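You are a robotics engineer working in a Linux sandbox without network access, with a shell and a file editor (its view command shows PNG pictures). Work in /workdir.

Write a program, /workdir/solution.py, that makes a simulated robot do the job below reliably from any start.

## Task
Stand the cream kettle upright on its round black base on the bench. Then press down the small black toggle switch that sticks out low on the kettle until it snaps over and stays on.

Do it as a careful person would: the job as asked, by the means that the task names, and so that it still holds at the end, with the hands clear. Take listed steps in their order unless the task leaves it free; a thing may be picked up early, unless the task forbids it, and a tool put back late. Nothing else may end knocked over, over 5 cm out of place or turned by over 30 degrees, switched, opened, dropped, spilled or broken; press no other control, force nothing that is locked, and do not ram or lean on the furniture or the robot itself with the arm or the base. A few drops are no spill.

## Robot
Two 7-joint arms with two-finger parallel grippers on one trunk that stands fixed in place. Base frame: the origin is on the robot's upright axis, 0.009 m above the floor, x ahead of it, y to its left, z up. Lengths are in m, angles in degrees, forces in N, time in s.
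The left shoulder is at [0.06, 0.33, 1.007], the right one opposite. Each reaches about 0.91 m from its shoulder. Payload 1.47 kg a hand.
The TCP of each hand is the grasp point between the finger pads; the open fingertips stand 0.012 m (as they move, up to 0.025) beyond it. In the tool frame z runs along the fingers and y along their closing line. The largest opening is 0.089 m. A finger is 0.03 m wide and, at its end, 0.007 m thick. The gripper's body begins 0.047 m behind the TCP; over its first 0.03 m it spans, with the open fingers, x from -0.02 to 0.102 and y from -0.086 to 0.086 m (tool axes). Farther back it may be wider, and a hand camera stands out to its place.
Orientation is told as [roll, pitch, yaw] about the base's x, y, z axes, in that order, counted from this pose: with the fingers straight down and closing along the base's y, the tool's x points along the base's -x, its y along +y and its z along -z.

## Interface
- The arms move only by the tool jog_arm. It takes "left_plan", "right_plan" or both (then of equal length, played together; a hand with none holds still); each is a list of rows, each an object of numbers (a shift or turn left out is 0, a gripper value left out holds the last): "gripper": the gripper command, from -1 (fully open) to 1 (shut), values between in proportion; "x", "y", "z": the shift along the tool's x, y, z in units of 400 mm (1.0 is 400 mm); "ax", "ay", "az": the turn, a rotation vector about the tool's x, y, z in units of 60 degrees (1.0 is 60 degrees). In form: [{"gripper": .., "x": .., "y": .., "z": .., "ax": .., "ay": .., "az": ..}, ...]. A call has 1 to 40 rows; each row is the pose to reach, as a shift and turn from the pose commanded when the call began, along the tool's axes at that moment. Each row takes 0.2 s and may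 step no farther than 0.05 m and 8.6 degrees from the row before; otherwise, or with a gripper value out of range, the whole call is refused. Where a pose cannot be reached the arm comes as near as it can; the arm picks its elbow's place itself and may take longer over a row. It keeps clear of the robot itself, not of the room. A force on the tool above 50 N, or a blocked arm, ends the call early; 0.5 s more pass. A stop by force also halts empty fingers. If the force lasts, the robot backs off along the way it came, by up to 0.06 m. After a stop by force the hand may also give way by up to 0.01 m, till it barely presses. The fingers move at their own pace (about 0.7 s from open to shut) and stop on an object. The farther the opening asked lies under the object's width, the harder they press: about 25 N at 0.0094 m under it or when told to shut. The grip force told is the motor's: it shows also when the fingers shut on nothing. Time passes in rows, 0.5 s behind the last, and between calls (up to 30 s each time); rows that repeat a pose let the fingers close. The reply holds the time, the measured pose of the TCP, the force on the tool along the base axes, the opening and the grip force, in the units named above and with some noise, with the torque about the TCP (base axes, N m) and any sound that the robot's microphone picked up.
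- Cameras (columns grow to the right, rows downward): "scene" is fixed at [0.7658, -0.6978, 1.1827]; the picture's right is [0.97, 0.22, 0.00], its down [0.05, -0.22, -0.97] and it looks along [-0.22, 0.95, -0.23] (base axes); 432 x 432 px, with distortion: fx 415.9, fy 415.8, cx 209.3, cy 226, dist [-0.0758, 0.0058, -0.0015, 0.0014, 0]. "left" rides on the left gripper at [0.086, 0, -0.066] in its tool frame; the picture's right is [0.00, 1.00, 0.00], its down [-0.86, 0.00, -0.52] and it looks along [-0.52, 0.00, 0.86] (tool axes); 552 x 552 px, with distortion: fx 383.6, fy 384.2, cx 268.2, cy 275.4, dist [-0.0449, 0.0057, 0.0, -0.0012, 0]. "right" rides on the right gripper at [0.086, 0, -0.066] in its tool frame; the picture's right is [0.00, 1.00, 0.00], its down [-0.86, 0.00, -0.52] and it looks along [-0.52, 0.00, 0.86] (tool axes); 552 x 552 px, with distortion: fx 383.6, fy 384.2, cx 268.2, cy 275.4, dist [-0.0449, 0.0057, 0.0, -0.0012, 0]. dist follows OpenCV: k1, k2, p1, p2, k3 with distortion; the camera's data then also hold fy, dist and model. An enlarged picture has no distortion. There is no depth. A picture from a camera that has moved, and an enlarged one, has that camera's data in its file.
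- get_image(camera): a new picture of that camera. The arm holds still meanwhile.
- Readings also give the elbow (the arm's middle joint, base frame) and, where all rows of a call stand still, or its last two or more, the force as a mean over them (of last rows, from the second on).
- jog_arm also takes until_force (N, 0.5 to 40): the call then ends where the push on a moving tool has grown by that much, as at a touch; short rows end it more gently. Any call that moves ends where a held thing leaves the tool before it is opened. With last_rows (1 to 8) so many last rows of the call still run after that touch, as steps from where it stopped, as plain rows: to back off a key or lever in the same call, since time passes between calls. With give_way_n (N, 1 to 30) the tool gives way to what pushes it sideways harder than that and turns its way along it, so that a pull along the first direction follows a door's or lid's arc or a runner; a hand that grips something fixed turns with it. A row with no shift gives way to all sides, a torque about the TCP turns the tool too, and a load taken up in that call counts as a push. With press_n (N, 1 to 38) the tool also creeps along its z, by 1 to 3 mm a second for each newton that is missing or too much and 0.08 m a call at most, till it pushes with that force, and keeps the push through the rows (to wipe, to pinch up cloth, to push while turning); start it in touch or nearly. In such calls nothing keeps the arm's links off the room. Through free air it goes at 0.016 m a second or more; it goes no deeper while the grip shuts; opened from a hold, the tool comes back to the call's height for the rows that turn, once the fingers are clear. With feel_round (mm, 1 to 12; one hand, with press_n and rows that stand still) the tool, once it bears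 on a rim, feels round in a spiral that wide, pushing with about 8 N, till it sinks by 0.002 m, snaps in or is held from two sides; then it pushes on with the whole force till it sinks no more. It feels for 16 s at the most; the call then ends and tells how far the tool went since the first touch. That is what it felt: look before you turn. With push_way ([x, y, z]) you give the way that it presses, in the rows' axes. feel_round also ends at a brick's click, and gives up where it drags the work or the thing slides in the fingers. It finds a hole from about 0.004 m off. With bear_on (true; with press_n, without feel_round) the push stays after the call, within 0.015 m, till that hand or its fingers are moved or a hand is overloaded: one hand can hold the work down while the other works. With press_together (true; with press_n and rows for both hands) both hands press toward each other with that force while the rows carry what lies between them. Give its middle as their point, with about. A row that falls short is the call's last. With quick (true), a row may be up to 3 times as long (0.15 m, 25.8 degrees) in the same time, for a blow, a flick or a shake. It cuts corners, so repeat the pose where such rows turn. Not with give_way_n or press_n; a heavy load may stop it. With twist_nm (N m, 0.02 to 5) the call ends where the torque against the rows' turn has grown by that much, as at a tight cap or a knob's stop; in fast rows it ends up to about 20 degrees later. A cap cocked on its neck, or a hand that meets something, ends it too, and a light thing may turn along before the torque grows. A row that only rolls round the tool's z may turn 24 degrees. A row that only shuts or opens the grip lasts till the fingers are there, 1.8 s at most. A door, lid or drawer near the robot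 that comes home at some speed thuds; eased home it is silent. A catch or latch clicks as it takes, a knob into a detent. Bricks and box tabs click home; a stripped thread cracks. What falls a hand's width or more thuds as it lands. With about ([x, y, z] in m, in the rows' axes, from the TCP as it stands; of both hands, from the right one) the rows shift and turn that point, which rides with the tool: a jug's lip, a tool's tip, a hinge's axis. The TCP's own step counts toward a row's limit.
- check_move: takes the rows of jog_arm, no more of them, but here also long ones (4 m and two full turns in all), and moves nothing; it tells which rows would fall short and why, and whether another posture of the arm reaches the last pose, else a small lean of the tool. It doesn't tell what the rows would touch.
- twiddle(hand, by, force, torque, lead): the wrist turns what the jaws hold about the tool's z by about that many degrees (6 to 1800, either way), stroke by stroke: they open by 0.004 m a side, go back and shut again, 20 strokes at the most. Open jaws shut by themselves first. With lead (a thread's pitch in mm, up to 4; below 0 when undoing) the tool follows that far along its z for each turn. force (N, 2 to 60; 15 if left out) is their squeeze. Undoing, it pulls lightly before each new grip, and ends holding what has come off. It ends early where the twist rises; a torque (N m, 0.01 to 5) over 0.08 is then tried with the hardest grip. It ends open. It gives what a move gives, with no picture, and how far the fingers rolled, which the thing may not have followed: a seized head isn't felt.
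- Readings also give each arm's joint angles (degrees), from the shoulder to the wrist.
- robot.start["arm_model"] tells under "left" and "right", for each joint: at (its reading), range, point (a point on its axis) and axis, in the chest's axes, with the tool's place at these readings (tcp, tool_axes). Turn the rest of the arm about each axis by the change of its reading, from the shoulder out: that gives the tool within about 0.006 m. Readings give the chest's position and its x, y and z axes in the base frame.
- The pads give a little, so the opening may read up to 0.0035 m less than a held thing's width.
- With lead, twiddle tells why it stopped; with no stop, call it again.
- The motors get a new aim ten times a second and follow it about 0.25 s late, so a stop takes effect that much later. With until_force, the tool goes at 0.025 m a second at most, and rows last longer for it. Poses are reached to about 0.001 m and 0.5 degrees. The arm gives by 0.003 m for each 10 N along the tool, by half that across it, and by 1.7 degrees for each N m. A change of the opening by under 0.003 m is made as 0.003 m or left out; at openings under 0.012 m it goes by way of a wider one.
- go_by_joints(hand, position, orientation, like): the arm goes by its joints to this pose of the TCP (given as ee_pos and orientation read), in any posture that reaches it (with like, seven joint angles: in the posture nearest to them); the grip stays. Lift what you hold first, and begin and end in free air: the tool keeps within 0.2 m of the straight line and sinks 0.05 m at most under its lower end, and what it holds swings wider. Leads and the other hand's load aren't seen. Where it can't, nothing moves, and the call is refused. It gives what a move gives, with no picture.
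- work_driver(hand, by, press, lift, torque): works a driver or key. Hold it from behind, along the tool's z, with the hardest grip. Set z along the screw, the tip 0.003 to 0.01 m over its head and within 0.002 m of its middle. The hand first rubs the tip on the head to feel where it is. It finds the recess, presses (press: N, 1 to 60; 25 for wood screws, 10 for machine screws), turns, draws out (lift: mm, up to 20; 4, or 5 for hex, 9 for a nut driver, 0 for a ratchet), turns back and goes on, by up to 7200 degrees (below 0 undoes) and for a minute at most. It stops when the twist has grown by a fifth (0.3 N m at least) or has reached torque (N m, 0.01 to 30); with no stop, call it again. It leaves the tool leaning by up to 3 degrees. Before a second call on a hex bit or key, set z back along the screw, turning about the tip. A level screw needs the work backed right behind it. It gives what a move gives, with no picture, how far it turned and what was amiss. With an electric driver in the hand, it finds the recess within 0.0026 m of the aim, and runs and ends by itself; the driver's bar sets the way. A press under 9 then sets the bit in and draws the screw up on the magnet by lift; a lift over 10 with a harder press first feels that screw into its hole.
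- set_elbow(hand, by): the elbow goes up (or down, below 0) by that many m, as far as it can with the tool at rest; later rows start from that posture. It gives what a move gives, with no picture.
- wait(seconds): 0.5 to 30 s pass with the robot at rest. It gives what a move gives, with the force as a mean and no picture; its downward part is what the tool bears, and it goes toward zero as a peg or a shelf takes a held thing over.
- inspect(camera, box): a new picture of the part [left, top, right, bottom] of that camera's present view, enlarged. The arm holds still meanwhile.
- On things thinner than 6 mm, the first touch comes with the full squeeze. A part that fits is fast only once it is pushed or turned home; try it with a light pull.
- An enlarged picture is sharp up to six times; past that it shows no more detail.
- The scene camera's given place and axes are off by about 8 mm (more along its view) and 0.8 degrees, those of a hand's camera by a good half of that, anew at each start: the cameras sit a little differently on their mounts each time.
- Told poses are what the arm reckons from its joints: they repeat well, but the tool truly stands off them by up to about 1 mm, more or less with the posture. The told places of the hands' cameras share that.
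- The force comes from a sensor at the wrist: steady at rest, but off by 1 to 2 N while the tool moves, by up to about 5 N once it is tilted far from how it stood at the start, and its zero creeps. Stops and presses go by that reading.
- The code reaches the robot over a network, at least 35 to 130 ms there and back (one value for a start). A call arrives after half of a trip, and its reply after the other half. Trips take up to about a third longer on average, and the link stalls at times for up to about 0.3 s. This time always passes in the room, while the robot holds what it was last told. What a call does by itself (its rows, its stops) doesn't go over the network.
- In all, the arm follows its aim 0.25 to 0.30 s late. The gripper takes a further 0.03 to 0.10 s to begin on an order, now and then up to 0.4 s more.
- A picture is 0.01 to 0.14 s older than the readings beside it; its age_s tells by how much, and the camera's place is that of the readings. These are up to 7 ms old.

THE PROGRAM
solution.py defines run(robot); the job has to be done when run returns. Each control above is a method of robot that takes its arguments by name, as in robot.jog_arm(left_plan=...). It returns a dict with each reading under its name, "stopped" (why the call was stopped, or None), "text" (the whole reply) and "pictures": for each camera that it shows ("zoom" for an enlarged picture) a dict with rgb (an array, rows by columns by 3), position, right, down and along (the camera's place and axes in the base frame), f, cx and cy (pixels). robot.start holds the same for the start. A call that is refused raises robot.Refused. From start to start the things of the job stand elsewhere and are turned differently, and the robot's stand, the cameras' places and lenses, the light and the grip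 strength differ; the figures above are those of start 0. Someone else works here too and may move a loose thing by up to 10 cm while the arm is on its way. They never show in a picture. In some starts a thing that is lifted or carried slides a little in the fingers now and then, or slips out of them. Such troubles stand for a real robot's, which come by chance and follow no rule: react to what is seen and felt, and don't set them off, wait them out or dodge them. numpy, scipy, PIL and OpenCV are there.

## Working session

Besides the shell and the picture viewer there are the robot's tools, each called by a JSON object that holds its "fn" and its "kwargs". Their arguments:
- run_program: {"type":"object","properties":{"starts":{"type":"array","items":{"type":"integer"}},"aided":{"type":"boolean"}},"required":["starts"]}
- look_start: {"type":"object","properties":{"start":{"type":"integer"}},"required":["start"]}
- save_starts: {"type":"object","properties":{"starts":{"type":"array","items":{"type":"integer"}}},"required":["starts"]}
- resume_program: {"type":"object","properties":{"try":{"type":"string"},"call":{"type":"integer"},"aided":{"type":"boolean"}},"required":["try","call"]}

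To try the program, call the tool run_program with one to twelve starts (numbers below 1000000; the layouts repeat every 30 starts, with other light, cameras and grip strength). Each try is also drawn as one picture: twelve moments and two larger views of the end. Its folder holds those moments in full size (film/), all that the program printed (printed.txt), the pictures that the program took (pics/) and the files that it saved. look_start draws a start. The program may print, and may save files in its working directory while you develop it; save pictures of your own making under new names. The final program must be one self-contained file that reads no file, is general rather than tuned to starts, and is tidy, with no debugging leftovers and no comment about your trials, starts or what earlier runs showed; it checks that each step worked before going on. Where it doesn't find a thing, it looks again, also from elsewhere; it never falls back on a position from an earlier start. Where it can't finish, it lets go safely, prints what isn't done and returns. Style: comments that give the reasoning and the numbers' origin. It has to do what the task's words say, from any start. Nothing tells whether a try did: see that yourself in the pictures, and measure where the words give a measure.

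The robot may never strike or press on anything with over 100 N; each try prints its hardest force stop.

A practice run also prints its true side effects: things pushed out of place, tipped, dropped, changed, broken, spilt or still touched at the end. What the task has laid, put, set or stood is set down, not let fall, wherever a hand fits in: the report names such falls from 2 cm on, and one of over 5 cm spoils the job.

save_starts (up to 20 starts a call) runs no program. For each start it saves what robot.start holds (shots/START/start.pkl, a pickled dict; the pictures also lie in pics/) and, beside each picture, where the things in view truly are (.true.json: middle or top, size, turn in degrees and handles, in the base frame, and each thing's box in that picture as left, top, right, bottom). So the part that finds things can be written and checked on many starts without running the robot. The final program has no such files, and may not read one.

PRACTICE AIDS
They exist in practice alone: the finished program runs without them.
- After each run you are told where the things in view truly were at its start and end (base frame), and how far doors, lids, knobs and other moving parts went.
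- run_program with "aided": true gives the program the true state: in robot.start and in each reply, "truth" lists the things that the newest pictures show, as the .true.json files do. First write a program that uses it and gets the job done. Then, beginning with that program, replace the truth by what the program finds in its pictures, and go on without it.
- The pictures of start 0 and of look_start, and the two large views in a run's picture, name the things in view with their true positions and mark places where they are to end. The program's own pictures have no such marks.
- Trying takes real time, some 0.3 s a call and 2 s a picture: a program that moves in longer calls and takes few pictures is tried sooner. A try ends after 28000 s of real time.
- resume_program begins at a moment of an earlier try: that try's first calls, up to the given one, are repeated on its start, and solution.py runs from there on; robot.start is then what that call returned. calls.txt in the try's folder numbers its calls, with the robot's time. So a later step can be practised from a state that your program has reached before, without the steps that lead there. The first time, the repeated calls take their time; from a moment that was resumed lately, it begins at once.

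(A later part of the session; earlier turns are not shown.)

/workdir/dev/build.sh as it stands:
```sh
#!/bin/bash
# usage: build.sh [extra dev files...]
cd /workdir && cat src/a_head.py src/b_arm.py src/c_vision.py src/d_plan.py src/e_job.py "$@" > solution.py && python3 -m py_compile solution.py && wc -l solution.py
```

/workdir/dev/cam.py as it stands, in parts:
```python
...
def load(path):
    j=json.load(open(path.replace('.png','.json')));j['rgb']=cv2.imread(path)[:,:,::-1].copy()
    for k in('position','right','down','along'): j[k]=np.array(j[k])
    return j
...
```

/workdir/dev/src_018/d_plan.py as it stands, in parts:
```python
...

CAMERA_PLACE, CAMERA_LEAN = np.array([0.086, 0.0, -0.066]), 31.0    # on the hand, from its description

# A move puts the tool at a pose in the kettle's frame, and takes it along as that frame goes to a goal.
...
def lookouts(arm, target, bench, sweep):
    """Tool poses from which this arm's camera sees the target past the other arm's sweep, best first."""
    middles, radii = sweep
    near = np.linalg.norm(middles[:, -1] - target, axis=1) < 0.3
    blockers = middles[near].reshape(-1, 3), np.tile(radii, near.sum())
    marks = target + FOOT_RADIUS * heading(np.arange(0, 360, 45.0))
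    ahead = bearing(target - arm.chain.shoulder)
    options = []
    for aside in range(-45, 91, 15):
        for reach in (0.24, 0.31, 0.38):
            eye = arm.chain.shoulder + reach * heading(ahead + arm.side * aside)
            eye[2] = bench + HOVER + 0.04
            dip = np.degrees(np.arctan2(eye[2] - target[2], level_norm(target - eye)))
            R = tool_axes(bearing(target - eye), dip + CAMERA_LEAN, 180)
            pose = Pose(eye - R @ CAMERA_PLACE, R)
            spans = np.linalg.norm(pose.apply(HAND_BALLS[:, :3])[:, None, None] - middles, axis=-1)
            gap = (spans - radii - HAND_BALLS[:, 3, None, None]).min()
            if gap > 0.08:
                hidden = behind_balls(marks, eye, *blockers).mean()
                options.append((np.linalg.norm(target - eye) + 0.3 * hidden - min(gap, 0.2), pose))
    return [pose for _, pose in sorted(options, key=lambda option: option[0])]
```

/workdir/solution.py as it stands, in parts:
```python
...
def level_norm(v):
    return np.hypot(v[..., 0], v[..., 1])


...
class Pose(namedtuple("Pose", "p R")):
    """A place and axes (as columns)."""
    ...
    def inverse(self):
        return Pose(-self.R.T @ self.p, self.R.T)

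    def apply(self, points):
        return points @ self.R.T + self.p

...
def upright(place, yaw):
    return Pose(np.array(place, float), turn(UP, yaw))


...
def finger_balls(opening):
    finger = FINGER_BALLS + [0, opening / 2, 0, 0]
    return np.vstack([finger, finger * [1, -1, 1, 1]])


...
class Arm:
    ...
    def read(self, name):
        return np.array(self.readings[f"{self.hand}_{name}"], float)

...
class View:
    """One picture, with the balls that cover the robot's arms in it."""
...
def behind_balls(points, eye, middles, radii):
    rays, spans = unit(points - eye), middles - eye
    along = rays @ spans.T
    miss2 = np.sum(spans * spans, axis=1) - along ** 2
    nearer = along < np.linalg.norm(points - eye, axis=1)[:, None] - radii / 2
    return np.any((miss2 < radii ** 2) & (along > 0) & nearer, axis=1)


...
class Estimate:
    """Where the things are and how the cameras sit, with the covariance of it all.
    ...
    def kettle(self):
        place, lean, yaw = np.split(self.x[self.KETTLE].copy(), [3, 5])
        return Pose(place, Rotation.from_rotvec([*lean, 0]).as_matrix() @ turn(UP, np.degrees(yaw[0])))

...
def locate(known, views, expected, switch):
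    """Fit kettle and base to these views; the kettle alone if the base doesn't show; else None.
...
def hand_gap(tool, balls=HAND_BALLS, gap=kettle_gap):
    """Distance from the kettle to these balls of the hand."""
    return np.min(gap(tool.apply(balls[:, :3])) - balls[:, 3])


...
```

View /workdir/runs/021_start87/film.png

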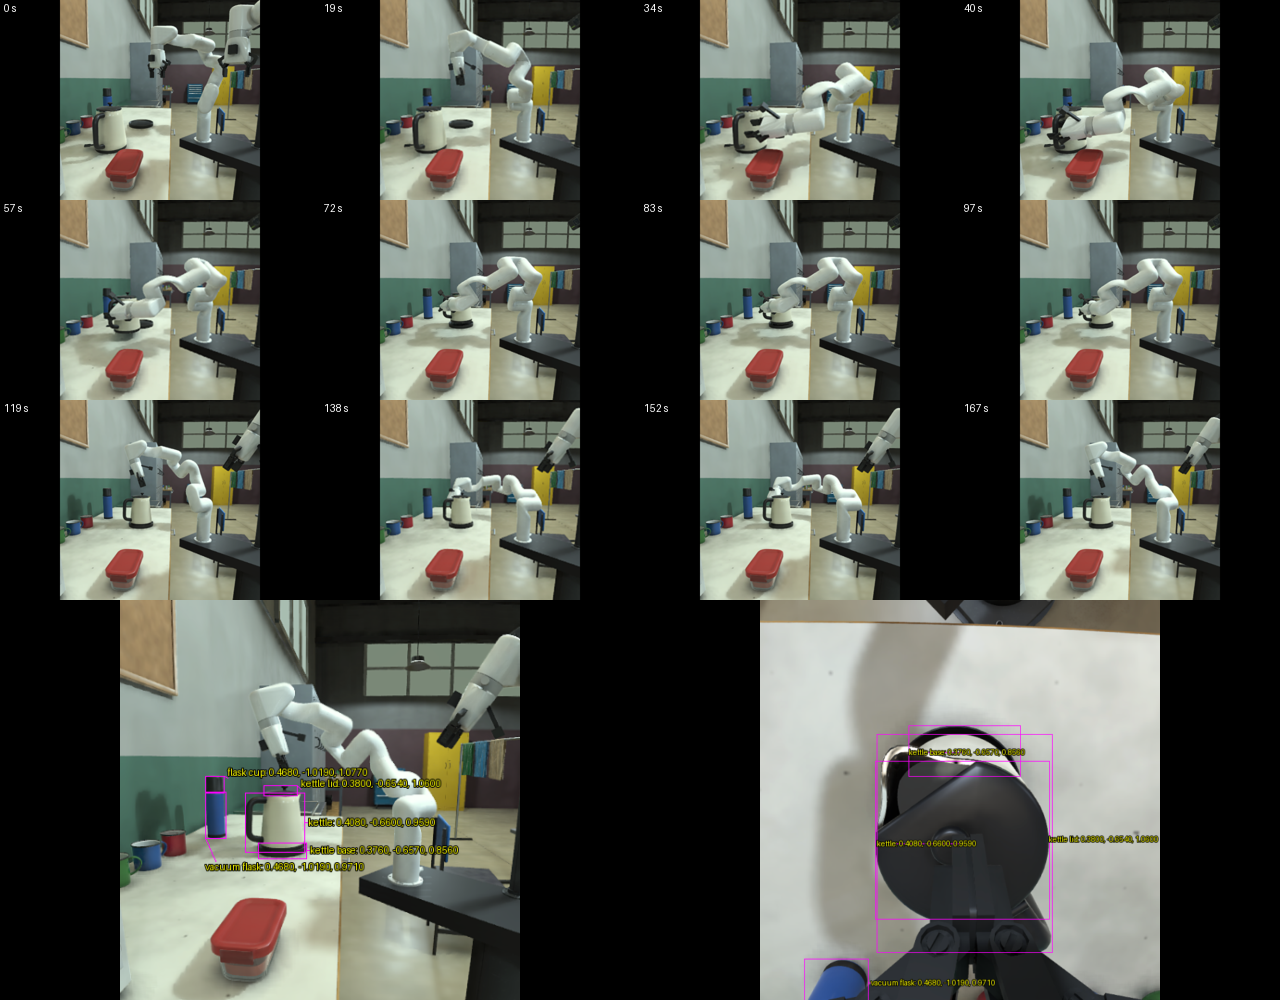

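View /workdir/runs/021_start100234/film.png

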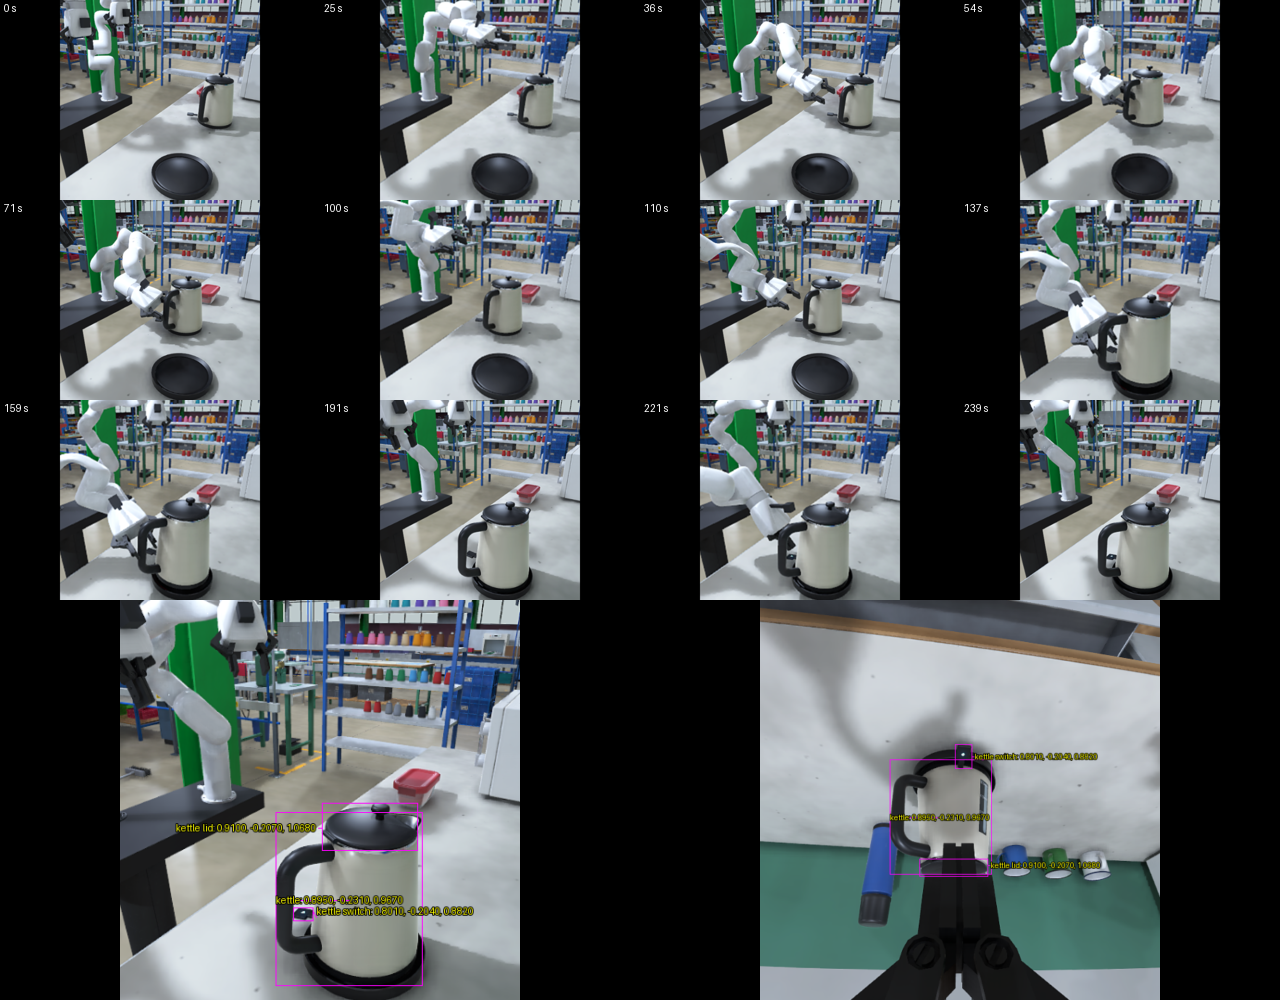

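```bash
cd /workdir && ls runs/021_start87 && ls runs/021_start87/pics | tail -12 && tail -8 runs/021_start87/calls.txt && cat $(ls runs/021_start87/pics/*right.json | tail -1) | head -40
```

```text
calls.txt
film
film.png
pics
printed.txt
solution.py
126_zoom.json
126_zoom.png
131_left.json
131_left.png
132_right.json
132_right.png
133_scene.json
133_scene.png
134_zoom.json
134_zoom.png
135_zoom.json
135_zoom.png
111 162.5 s jog_arm
112 164.1 s go_by_joints
113 166.5 s go_by_joints
114 166.6 s get_image
115 166.8 s get_image
116 166.9 s get_image
117 167.1 s inspect
118 167.2 s inspect
{"position": [0.3256, -0.6018, 1.2388], "right": [0.7146, 0.6995, -0.0012], "down": [0.6829, -0.6973, 0.2179], "along": [0.1516, -0.1565, -0.976], "f": 383.6, "cx": 268.2, "cy": 275.4, "fy": 384.2, "dist": [-0.0449, 0.0057, 0.0, -0.0012, 0], "model": "radial", "age_s": 0.048}
```

```bash
cd /workdir && cat > dev/endgap.py <<'E'
import sys, glob, json, numpy as np
sys.path.insert(0, '/workdir')
import solution as S
from PIL import Image
# end pose of the kettle: base place and yaw copied from the run replies
ends = {60:(.677,-.137,.858,-58),61:(.753,-.17,.867,-169),62:(.714,-.12,.867,-130),63:(.635,-.037,.87,-131),64:(.912,-.205,.87,-119),65:(.776,-.133,.865,-150),
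66:(.846,-.235,.864,171),67:(.729,-.295,.862,171),68:(.782,-.354,.864,130),69:(.772,-.299,.866,-70),70:(.705,-.337,.863,-39),71:(.716,-.284,.87,-130),
72:(.732,-.051,.864,110),73:(.793,-.293,.859,-70),74:(.701,-.236,.862,140),75:(.582,-.197,.871,-79),76:(.67,-.204,.858,39),77:(.681,-.169,.869,-129),
78:(.849,-.086,.862,-119),79:(.787,-.116,.866,162),80:(.695,-.166,.866,-159),81:(.624,-.229,.868,-129),82:(.612,-.137,.859,-61),83:(.665,-.225,.872,180),
84:(.627,-.147,.871,101),85:(.839,-.024,.868,161),86:(.618,-.207,.866,-130),87:(.376,-.657,.862,-10),88:(.804,-.231,.859,160),89:(.674,-.146,.865,-130)}
C = np.column_stack([[0,1,0],[-0.857,0,-0.515],[-0.515,0,0.857]])
out=[]
for d in sorted(sum((glob.glob(p) for p in sys.argv[1:]), [])):
    n = int(d.split('start')[1]); x,y,z,yaw = ends[60+n%30]
    k = S.upright([x,y,z-0.0025], yaw); g=[]
    for h in ('left','right'):
        j = json.load(open(sorted(glob.glob(f'{d}/pics/*_{h}.json'))[-1]))
        R = np.column_stack([j['right'],j['down'],j['along']]) @ C.T
        tool = S.Pose(np.array(j['position']) - R @ S.CAMERA_PLACE, R)
        g.append(S.hand_gap(k.inverse() @ tool, np.vstack([S.HAND_BALLS, S.finger_balls(0.089)])))
    out.append(f'{n}:{min(g):.3f}')
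print(' '.join(out))
E
OMP_NUM_THREADS=1 python3 dev/endgap.py 'runs/019*' 'runs/020*' 'runs/021*'
```

```text
60:0.164 61:0.170 62:0.170 63:0.148 64:0.323 65:0.190 66:0.228 67:0.141 68:0.199 69:0.195 70:0.141 71:0.150 72:0.229 73:0.212 74:0.143 75:0.098 76:0.147 77:0.131 78:0.279 79:0.213 80:0.150 81:0.095 82:0.124 83:0.114 100234:0.321 250711:0.169 333337:0.141 471902:0.171 680419:0.212 84:0.109 85:0.280 86:0.111 87:0.042 88:0.201 89:0.128 912345:0.098
```

```bash
cd /workdir && cp solution.py dev/solution_021_clean.py && rm -rf dev/src_021 && cp -r src dev/src_021 && python3 - <<'E'
p='src/d_plan.py'; s=open(p).read()
old="""                hidden = behind_balls(marks, eye, *blockers).mean()
                options.append((np.linalg.norm(target - eye) + 0.3 * hidden - min(gap, 0.2), pose))
"""
new="""                hidden = behind_balls(marks, eye, *blockers).mean()
                too_near = max(0.0, LOOK_FROM - level_norm(target - eye))
                options.append((np.linalg.norm(target - eye) + 3 * too_near + 0.3 * hidden - min(gap, 0.2), pose))
"""
assert old in s; s=s.replace(old,new)
old="""CAMERA_PLACE, CAMERA_LEAN = np.array([0.086, 0.0, -0.066]), 31.0    # on the hand, from its description
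"""
new=old+"""LOOK_FROM = 0.26                # from this far back the kettle's side shows, and the fingers keep 0.1 m from it
"""
assert old in s; s=s.replace(old,new)
open(p,'w').write(s)
E
dev/build.sh && awk 'length>120' solution.py | wc -l
cat > dev/moved_live.py <<'E'
# does the kettle stand elsewhere in the scene picture before the grip than at the start?
import sys, glob, json, numpy as np
sys.path.insert(0, '/workdir')
import solution as S
from PIL import Image
class NoArm:
    def balls(self): return np.array([[0,0,-5.0]]), np.array([0.01])
def view(f, cam):
    j=json.load(open(f)); j['rgb']=np.array(Image.open(f[:-4]+'png').convert('RGB')); return S.View(j,cam,[NoArm()])
out=[]
for d in sorted(sum((glob.glob(p) for p in sys.argv[1:]), [])):
    fs={c:sorted(glob.glob(f'{d}/pics/*_{c}.json')) for c in S.CAMERAS}
    a=S.locate(S.Estimate(), [view(fs[c][0],c) for c in S.CAMERAS], None, 0)
    b=S.locate(S.Estimate(), [view(fs[c][1],c) for c in S.CAMERAS], None, 0)
    print(d, fs['scene'][0][-14:], *(None if e is None else (e.kettle.apply(np.array([0.0285,0,0]))[:2].round(3), round(e.kettle.yaw)) for e in (a,b)), flush=True)
E
OMP_NUM_THREADS=1 python3 dev/moved_live.py 'runs/019*' 'runs/020*' 'runs/021*'
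```

```text
1421 solution.py
0
runs/019_start60 000_scene.json (array([0.758, 0.148]), -40) (array([0.759, 0.147]), -40)
runs/019_start61 000_scene.json (array([0.744, 0.08 ]), -171) (array([0.747, 0.079]), -171)
runs/019_start62 000_scene.json (array([0.684, 0.183]), -114) (array([0.689, 0.182]), -114)
runs/019_start63 000_scene.json (array([0.751, 0.27 ]), -127) (array([0.75 , 0.272]), -127)
runs/019_start64 000_scene.json (array([0.871, 0.173]), -101) (array([0.877, 0.172]), -101)
runs/019_start65 000_scene.json (array([0.676, 0.136]), -156) (array([0.673, 0.134]), -156)
runs/019_start66 000_scene.json (array([0.773, 0.038]), -173) (array([0.774, 0.036]), -173)
runs/019_start67 000_scene.json (array([ 0.645, -0.013]), -165) (array([ 0.646, -0.015]), -165)
runs/019_start68 000_scene.json (array([ 0.7  , -0.029]), 87) (array([ 0.699, -0.03 ]), 88)
runs/019_start69 000_scene.json (array([0.728, 0.122]), -69) (array([0.733, 0.121]), -69)
runs/019_start70 000_scene.json (array([ 0.711, -0.09 ]), -10) (array([ 0.709, -0.088]), -10)
runs/019_start71 000_scene.json None (array([0.91, 0.17]), -85)
runs/020_start72 000_scene.json (array([0.662, 0.298]), 87) (array([0.666, 0.298]), 87)
runs/020_start73 000_scene.json (array([0.701, 0.151]), -58) (array([0.7  , 0.152]), -58)
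runs/020_start74 000_scene.json (array([0.737, 0.103]), 127) (array([0.731, 0.103]), 126)
runs/020_start75 000_scene.json (array([ 0.805, -0.078]), -81) (array([ 0.805, -0.076]), -81)
runs/020_start76 000_scene.json (array([0.823, 0.124]), 49) (array([0.821, 0.128]), 49)
runs/020_start77 000_scene.json (array([0.776, 0.137]), -17) (array([0.775, 0.138]), -13)
runs/020_start78 000_scene.json (array([0.628, 0.259]), -74) (array([0.625, 0.259]), -74)
runs/020_start79 000_scene.json (array([0.708, 0.251]), 37) (array([0.711, 0.249]), 37)
runs/020_start80 000_scene.json (array([0.847, 0.073]), -164) (array([0.849, 0.074]), -164)
runs/020_start81 000_scene.json (array([0.7  , 0.059]), -75) (array([0.697, 0.059]), -75)
runs/020_start82 000_scene.json (array([0.638, 0.148]), -35) (array([0.639, 0.149]), -36)
runs/020_start83 000_scene.json (array([0.744, 0.003]), 173) (array([0.743, 0.002]), 173)
runs/021_start100234 000_scene.json (array([0.869, 0.176]), -101) (array([0.868, 0.177]), -101)
runs/021_start250711 000_scene.json (array([0.746, 0.076]), -170) (array([0.748, 0.075]), -170)
runs/021_start333337 000_scene.json (array([ 0.643, -0.016]), -165) (array([ 0.645, -0.017]), -165)
runs/021_start471902 000_scene.json (array([0.692, 0.179]), -114) (array([0.695, 0.18 ]), -114)
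runs/021_start680419 000_scene.json (array([0.707, 0.252]), 38) (array([0.71 , 0.251]), 38)
runs/021_start84 000_scene.json (array([0.682, 0.217]), 109) (array([0.682, 0.219]), 109)
runs/021_start85 000_scene.json (array([0.569, 0.206]), 174) (array([0.568, 0.209]), 175)
runs/021_start86 000_scene.json (array([0.782, 0.055]), -119) (array([0.78 , 0.055]), -119)
runs/021_start87 000_scene.json (array([ 0.739, -0.424]), 37) (array([ 0.741, -0.425]), 37)
runs/021_start88 000_scene.json (array([0.771, 0.152]), 170) (array([0.775, 0.151]), 170)
runs/021_start89 000_scene.json (array([0.77 , 0.205]), -137) (array([0.771, 0.208]), -137)
runs/021_start912345 000_scene.json (array([ 0.805, -0.076]), -81) (array([ 0.805, -0.074]), -81)
```

{"fn": "run_program", "kwargs": {"starts": [120057,150105,180231,210352,240413,270534,300596,330719,360887,390933,421117,451240], "aided": false}}

```text
start 120057: the program ran to its end; ended at 157 s after 118 calls; force stops 0; side effects: none; picture: runs/022_start120057/film.png
truly, at the start (base frame, m): kettle middle [0.742, -0.424, 0.943], turned 37.0 degrees; kettle base top [0.376, -0.656, 0.862], turned -146.0 degrees; kettle switch middle [0.819, -0.487, 0.867], turned to -0.0 degrees (shut 0.0, open 14.0); kettle base middle [0.376, -0.656, 0.856], turned 34.0 degrees
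truly, at the end (base frame, m): kettle middle [0.408, -0.66, 0.959], turned -11.0 degrees; kettle lid middle [0.38, -0.654, 1.06], turned to -0.0 degrees (shut 0.0, open 82.0); kettle base middle [0.376, -0.656, 0.856], turned 34.0 degrees
truly, parts that move: kettle switch turns from 0 (shut) to 14 (open) degrees: -0 at the start, -0 to 14 on the way, 14 at the end; kettle lid turns from 0 (shut) to 82 (open) degrees: -0 at the start, -0 to -0 on the way, -0 at the end; microwave power dial turns from 0 (shut) to 180 (open) degrees: 180 at the start, 180 to 180 on the way, 180 at the end; microwave timer dial turns from 0 (shut) to 300 (open) degrees: 0 at the start, 0 to 0 on the way, 0 at the end; tea bench left drawer slides from 0 (shut) to 370 (open) mm: 0 at the start, 0 to 0 on the way, 0 at the end; tea bench right drawer slides from 0 (shut) to 370 (open) mm: 0 at the start, 0 to 0 on the way, 0 at the end
Done: the kettle stands on its base and its switch is on.

start 150105: the program ran to its end; ended at 141 s after 113 calls; force stops 0; side effects: none; picture: runs/022_start150105/film.png
truly, at the start (base frame, m): kettle middle [0.808, -0.081, 0.953], turned -81.0 degrees; kettle base top [0.582, -0.197, 0.871], turned -174.0 degrees; kettle switch middle [0.717, -0.12, 0.877], turned to -0.0 degrees (shut 0.0, open 14.0); kettle base middle [0.582, -0.197, 0.866], turned 6.0 degrees
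truly, at the end (base frame, m): kettle middle [0.587, -0.229, 0.969], turned -80.0 degrees; kettle switch middle [0.497, -0.268, 0.883], turned to 14.0 degrees (shut 0.0, open 14.0); kettle lid middle [0.583, -0.201, 1.069], turned to -0.0 degrees (shut 0.0, open 82.0); kettle base middle [0.582, -0.197, 0.866], turned 6.0 degrees
truly, parts that move: kettle switch turns from 0 (shut) to 14 (open) degrees: -0 at the start, -0 to 14 on the way, 14 at the end; kettle lid turns from 0 (shut) to 82 (open) degrees: -0 at the start, -0 to -0 on the way, -0 at the end; tea bench right drawer slides from 0 (shut) to 370 (open) mm: 0 at the start, 0 to 0 on the way, 0 at the end
Done: the kettle stands on its base and its switch is on.

start 180231: the program ran to its end; ended at 153 s after 119 calls; force stops 0; side effects: none; picture: runs/022_start180231/film.png
truly, at the start (base frame, m): kettle middle [0.7, 0.053, 0.949], turned -75.0 degrees; kettle base top [0.624, -0.229, 0.868], turned -160.0 degrees; kettle switch middle [0.612, 0.005, 0.873], turned to -0.0 degrees (shut 0.0, open 14.0); kettle lid middle [0.693, 0.08, 1.05], turned to -0.0 degrees (shut 0.0, open 82.0)
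truly, at the end (base frame, m): kettle middle [0.604, -0.252, 0.965], turned -129.0 degrees; kettle switch middle [0.514, -0.211, 0.88], turned to 14.0 degrees (shut 0.0, open 14.0); kettle lid middle [0.622, -0.23, 1.066], turned to -0.0 degrees (shut 0.0, open 82.0); kettle base middle [0.624, -0.229, 0.862], turned 20.0 degrees
truly, parts that move: kettle switch turns from 0 (shut) to 14 (open) degrees: -0 at the start, -0 to 14 on the way, 14 at the end; kettle lid turns from 0 (shut) to 82 (open) degrees: -0 at the start, -0 to -0 on the way, -0 at the end; tea bench right drawer slides from 0 (shut) to 370 (open) mm: 0 at the start, 0 to 0 on the way, 0 at the end
Done: the kettle stands on its base and its switch is on.

start 210352: the program ran to its end; ended at 152 s after 126 calls; force stops 0; side effects: none; picture: runs/022_start210352/film.png
truly, at the start (base frame, m): kettle middle [0.643, 0.147, 0.94], turned -35.0 degrees; kettle base top [0.612, -0.137, 0.859], turned -39.0 degrees; kettle switch middle [0.606, 0.055, 0.864], turned to -0.0 degrees (shut 0.0, open 14.0); kettle lid middle [0.62, 0.164, 1.041], turned to -0.0 degrees (shut 0.0, open 82.0); kettle base middle [0.612, -0.137, 0.854], turned 141.0 degrees
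truly, at the end (base frame, m): kettle middle [0.626, -0.163, 0.956], turned -58.0 degrees; kettle switch middle [0.557, -0.233, 0.871], turned to 14.0 degrees (shut 0.0, open 14.0); kettle lid middle [0.612, -0.139, 1.057], turned to -0.0 degrees (shut 0.0, open 82.0); kettle base middle [0.612, -0.137, 0.854], turned 141.0 degrees
truly, parts that move: kettle switch turns from 0 (shut) to 14 (open) degrees: -0 at the start, -0 to 14 on the way, 14 at the end; kettle lid turns from 0 (shut) to 82 (open) degrees: -0 at the start, -0 to -0 on the way, -0 at the end; tea bench right drawer slides from 0 (shut) to 370 (open) mm: 0 at the start, 0 to 0 on the way, 0 at the end
Done: the kettle stands on its base and its switch is on.

start 240413: the program ran to its end; ended at 142 s after 111 calls; force stops 0; side effects: none; picture: runs/022_start240413/film.png
truly, at the start (base frame, m): kettle middle [0.741, 0.002, 0.954], turned 173.0 degrees; kettle base top [0.665, -0.225, 0.872], turned -25.0 degrees; kettle switch middle [0.728, 0.101, 0.878], turned to -0.0 degrees (shut 0.0, open 14.0)
truly, at the end (base frame, m): kettle middle [0.633, -0.224, 0.97], turned -179.0 degrees; kettle switch middle [0.609, -0.129, 0.884], turned to 14.0 degrees (shut 0.0, open 14.0); kettle lid middle [0.661, -0.224, 1.071], turned to -0.0 degrees (shut 0.0, open 82.0); kettle base middle [0.665, -0.225, 0.867], turned 155.0 degrees
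truly, parts that move: kettle switch turns from 0 (shut) to 14 (open) degrees: -0 at the start, -0 to 14 on the way, 14 at the end; kettle lid turns from 0 (shut) to 82 (open) degrees: -0 at the start, -0 to -0 on the way, -0 at the end; tea bench right drawer slides from 0 (shut) to 370 (open) mm: 0 at the start, 0 to 0 on the way, 0 at the end
Done: the kettle stands on its base and its switch is on.

start 270534: the program ran to its end; ended at 167 s after 141 calls; force stops 0; side effects: none; picture: runs/022_start270534/film.png
truly, at the start (base frame, m): kettle middle [0.682, 0.219, 0.952], turned 109.0 degrees; kettle base top [0.627, -0.147, 0.871], turned -143.0 degrees; kettle switch middle [0.766, 0.273, 0.876], turned to -0.0 degrees (shut 0.0, open 14.0); kettle lid middle [0.69, 0.193, 1.053], turned to -0.0 degrees (shut 0.0, open 82.0); kettle base middle [0.627, -0.147, 0.866], turned 37.0 degrees
truly, at the end (base frame, m): kettle middle [0.62, -0.116, 0.968], turned 101.0 degrees; kettle switch middle [0.71, -0.075, 0.883], turned to 14.0 degrees (shut 0.0, open 14.0); kettle lid middle [0.625, -0.144, 1.069], turned to -0.0 degrees (shut 0.0, open 82.0); kettle base middle [0.627, -0.147, 0.866], turned 37.0 degrees
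truly, parts that move: kettle switch turns from 0 (shut) to 14 (open) degrees: -0 at the start, -0 to 14 on the way, 14 at the end; kettle lid turns from 0 (shut) to 82 (open) degrees: -0 at the start, -0 to -0 on the way, -0 at the end; microwave power dial turns from 0 (shut) to 180 (open) degrees: 180 at the start, 180 to 180 on the way, 180 at the end; microwave timer dial turns from 0 (shut) to 300 (open) degrees: 0 at the start, 0 to 0 on the way, 0 at the end; tea bench left drawer slides from 0 (shut) to 370 (open) mm: 0 at the start, 0 to 0 on the way, 0 at the end; tea bench right drawer slides from 0 (shut) to 370 (open) mm: 0 at the start, 0 to 0 on the way, 0 at the end
Done: the kettle stands on its base and its switch is on.

start 300596: the program ran to its end; ended at 157 s after 127 calls; force stops 0; side effects: none; picture: runs/022_start300596/film.png
truly, at the start (base frame, m): kettle middle [0.781, 0.055, 0.948], turned -119.0 degrees; kettle base top [0.618, -0.207, 0.866], turned 1.0 degrees; kettle switch middle [0.685, 0.081, 0.872], turned to -0.0 degrees (shut 0.0, open 14.0); kettle base middle [0.618, -0.207, 0.861], turned -179.0 degrees
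truly, at the end (base frame, m): kettle middle [0.599, -0.23, 0.964], turned -130.0 degrees; kettle switch middle [0.51, -0.187, 0.878], turned to 14.0 degrees (shut 0.0, open 14.0); kettle lid middle [0.617, -0.209, 1.065], turned to -0.0 degrees (shut 0.0, open 82.0); kettle base middle [0.618, -0.207, 0.861], turned -179.0 degrees
truly, parts that move: kettle switch turns from 0 (shut) to 14 (open) degrees: -0 at the start, -0 to 14 on the way, 14 at the end; kettle lid turns from 0 (shut) to 82 (open) degrees: -0 at the start, -0 to -0 on the way, -0 at the end; tea bench right drawer slides from 0 (shut) to 370 (open) mm: 0 at the start, 0 to 0 on the way, 0 at the end
Done: the kettle stands on its base and its switch is on.

start 330719: the program ran to its end; ended at 153 s after 127 calls; force stops 0; side effects: none; picture: runs/022_start330719/film.png
truly, at the start (base frame, m): kettle middle [0.77, 0.202, 0.946], turned -137.0 degrees; kettle base top [0.674, -0.146, 0.865], turned -78.0 degrees; kettle switch middle [0.687, 0.256, 0.87], turned to -0.0 degrees (shut 0.0, open 14.0)
truly, at the end (base frame, m): kettle middle [0.655, -0.169, 0.962], turned -130.0 degrees; kettle switch middle [0.567, -0.126, 0.877], turned to 14.0 degrees (shut 0.0, open 14.0); kettle lid middle [0.674, -0.148, 1.063], turned to -0.0 degrees (shut 0.0, open 82.0); kettle base middle [0.674, -0.146, 0.86], turned 102.0 degrees
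truly, parts that move: kettle switch turns from 0 (shut) to 14 (open) degrees: -0 at the start, -0 to 14 on the way, 14 at the end; kettle lid turns from 0 (shut) to 82 (open) degrees: -0 at the start, -0 to -0 on the way, -0 at the end; tea bench right drawer slides from 0 (shut) to 370 (open) mm: 0 at the start, 0 to 0 on the way, 0 at the end
Done: the kettle stands on its base and its switch is on.

start 360887: the program ran to its end; ended at 207 s after 143 calls; force stops 0; side effects: none; picture: runs/022_start360887/film.png
truly, at the start (base frame, m): kettle middle [0.778, 0.133, 0.95], turned -13.0 degrees; kettle base top [0.681, -0.169, 0.869], turned 4.0 degrees; kettle switch middle [0.779, 0.034, 0.874], turned to -0.0 degrees (shut 0.0, open 14.0)
truly, at the end (base frame, m): kettle middle [0.662, -0.192, 0.966], turned -130.0 degrees; kettle switch middle [0.573, -0.149, 0.881], turned to 14.0 degrees (shut 0.0, open 14.0); kettle lid middle [0.68, -0.171, 1.067], turned to -0.0 degrees (shut 0.0, open 82.0); kettle base middle [0.681, -0.169, 0.863], turned -176.0 degrees
truly, parts that move: kettle switch turns from 0 (shut) to 14 (open) degrees: -0 at the start, -0 to 14 on the way, 14 at the end; kettle lid turns from 0 (shut) to 82 (open) degrees: -0 at the start, -0 to -0 on the way, -0 at the end; microwave timer dial turns from 0 (shut) to 300 (open) degrees: 0 at the start, 0 to 0 on the way, 0 at the end; microwave power dial turns from 0 (shut) to 180 (open) degrees: 180 at the start, 180 to 180 on the way, 180 at the end; tea bench right drawer slides from 0 (shut) to 370 (open) mm: 51.7 at the start, 51.7 to 51.7 on the way, 51.7 at the end
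Done: the kettle stands on its base and its switch is on.

start 390933: the program ran to its end; ended at 158 s after 119 calls; force stops 0; side effects: none; picture: runs/022_start390933/film.png
truly, at the start (base frame, m): kettle middle [0.755, 0.273, 0.951], turned -127.0 degrees; kettle base top [0.635, -0.037, 0.87], turned 166.0 degrees; kettle switch middle [0.664, 0.312, 0.875], turned to -0.0 degrees (shut 0.0, open 14.0); kettle base middle [0.635, -0.037, 0.865], turned -14.0 degrees
truly, at the end (base frame, m): kettle middle [0.615, -0.06, 0.967], turned -129.0 degrees; kettle switch middle [0.526, -0.017, 0.882], turned to 14.0 degrees (shut 0.0, open 14.0); kettle lid middle [0.633, -0.038, 1.068], turned to -0.0 degrees (shut 0.0, open 82.0); kettle base middle [0.635, -0.037, 0.865], turned -14.0 degrees
truly, parts that move: kettle switch turns from 0 (shut) to 14 (open) degrees: -0 at the start, -0 to 14 on the way, 14 at the end; kettle lid turns from 0 (shut) to 82 (open) degrees: -0 at the start, -0 to -0 on the way, -0 at the end; tea bench right drawer slides from 0 (shut) to 370 (open) mm: 0 at the start, 0 to 0 on the way, 0 at the end
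Done: the kettle stands on its base and its switch is on.

start 421117: the program ran to its end; ended at 147 s after 119 calls; force stops 0; side effects: none; picture: runs/022_start421117/film.png
truly, at the start (base frame, m): kettle middle [0.642, -0.018, 0.943], turned -165.0 degrees; kettle base top [0.729, -0.295, 0.862], turned -92.0 degrees; kettle switch middle [0.594, 0.069, 0.867], turned to -0.0 degrees (shut 0.0, open 14.0); kettle lid middle [0.669, -0.011, 1.044], turned to -0.0 degrees (shut 0.0, open 82.0)
truly, at the end (base frame, m): kettle middle [0.698, -0.289, 0.959], turned 170.0 degrees; kettle switch middle [0.691, -0.19, 0.874], turned to 14.0 degrees (shut 0.0, open 14.0); kettle lid middle [0.725, -0.294, 1.06], turned to -0.0 degrees (shut 0.0, open 82.0); kettle base middle [0.729, -0.295, 0.856], turned 88.0 degrees
truly, parts that move: kettle switch turns from 0 (shut) to 14 (open) degrees: -0 at the start, -0 to 14 on the way, 14 at the end; kettle lid turns from 0 (shut) to 82 (open) degrees: -0 at the start, -0 to -0 on the way, -0 at the end; tea bench right drawer slides from 0 (shut) to 370 (open) mm: 0 at the start, 0 to 0 on the way, 0 at the end
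Done: the kettle stands on its base and its switch is on.

start 451240: the program ran to its end; ended at 134 s after 110 calls; force stops 0; side effects: none; picture: runs/022_start451240/film.png
truly, at the start (base frame, m): kettle middle [0.713, -0.086, 0.944], turned -10.0 degrees; kettle base top [0.705, -0.337, 0.863], turned -96.0 degrees; kettle switch middle [0.72, -0.185, 0.868], turned to -0.0 degrees (shut 0.0, open 14.0); kettle lid middle [0.686, -0.08, 1.045], turned to -0.0 degrees (shut 0.0, open 82.0); kettle base middle [0.705, -0.337, 0.857], turned 84.0 degrees
truly, at the end (base frame, m): kettle middle [0.728, -0.355, 0.96], turned -38.0 degrees; kettle switch middle [0.689, -0.445, 0.875], turned to 14.0 degrees (shut 0.0, open 14.0); kettle lid middle [0.706, -0.337, 1.061], turned to -0.0 degrees (shut 0.0, open 82.0); kettle base middle [0.705, -0.337, 0.857], turned 84.0 degrees
truly, parts that move: kettle switch turns from 0 (shut) to 14 (open) degrees: -0 at the start, -0 to 14 on the way, 14 at the end; kettle lid turns from 0 (shut) to 82 (open) degrees: -0 at the start, -0 to -0 on the way, -0 at the end; tea bench right drawer slides from 0 (shut) to 370 (open) mm: 0 at the start, 0 to 0 on the way, 0 at the end
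Done: the kettle stands on its base and its switch is on.
```

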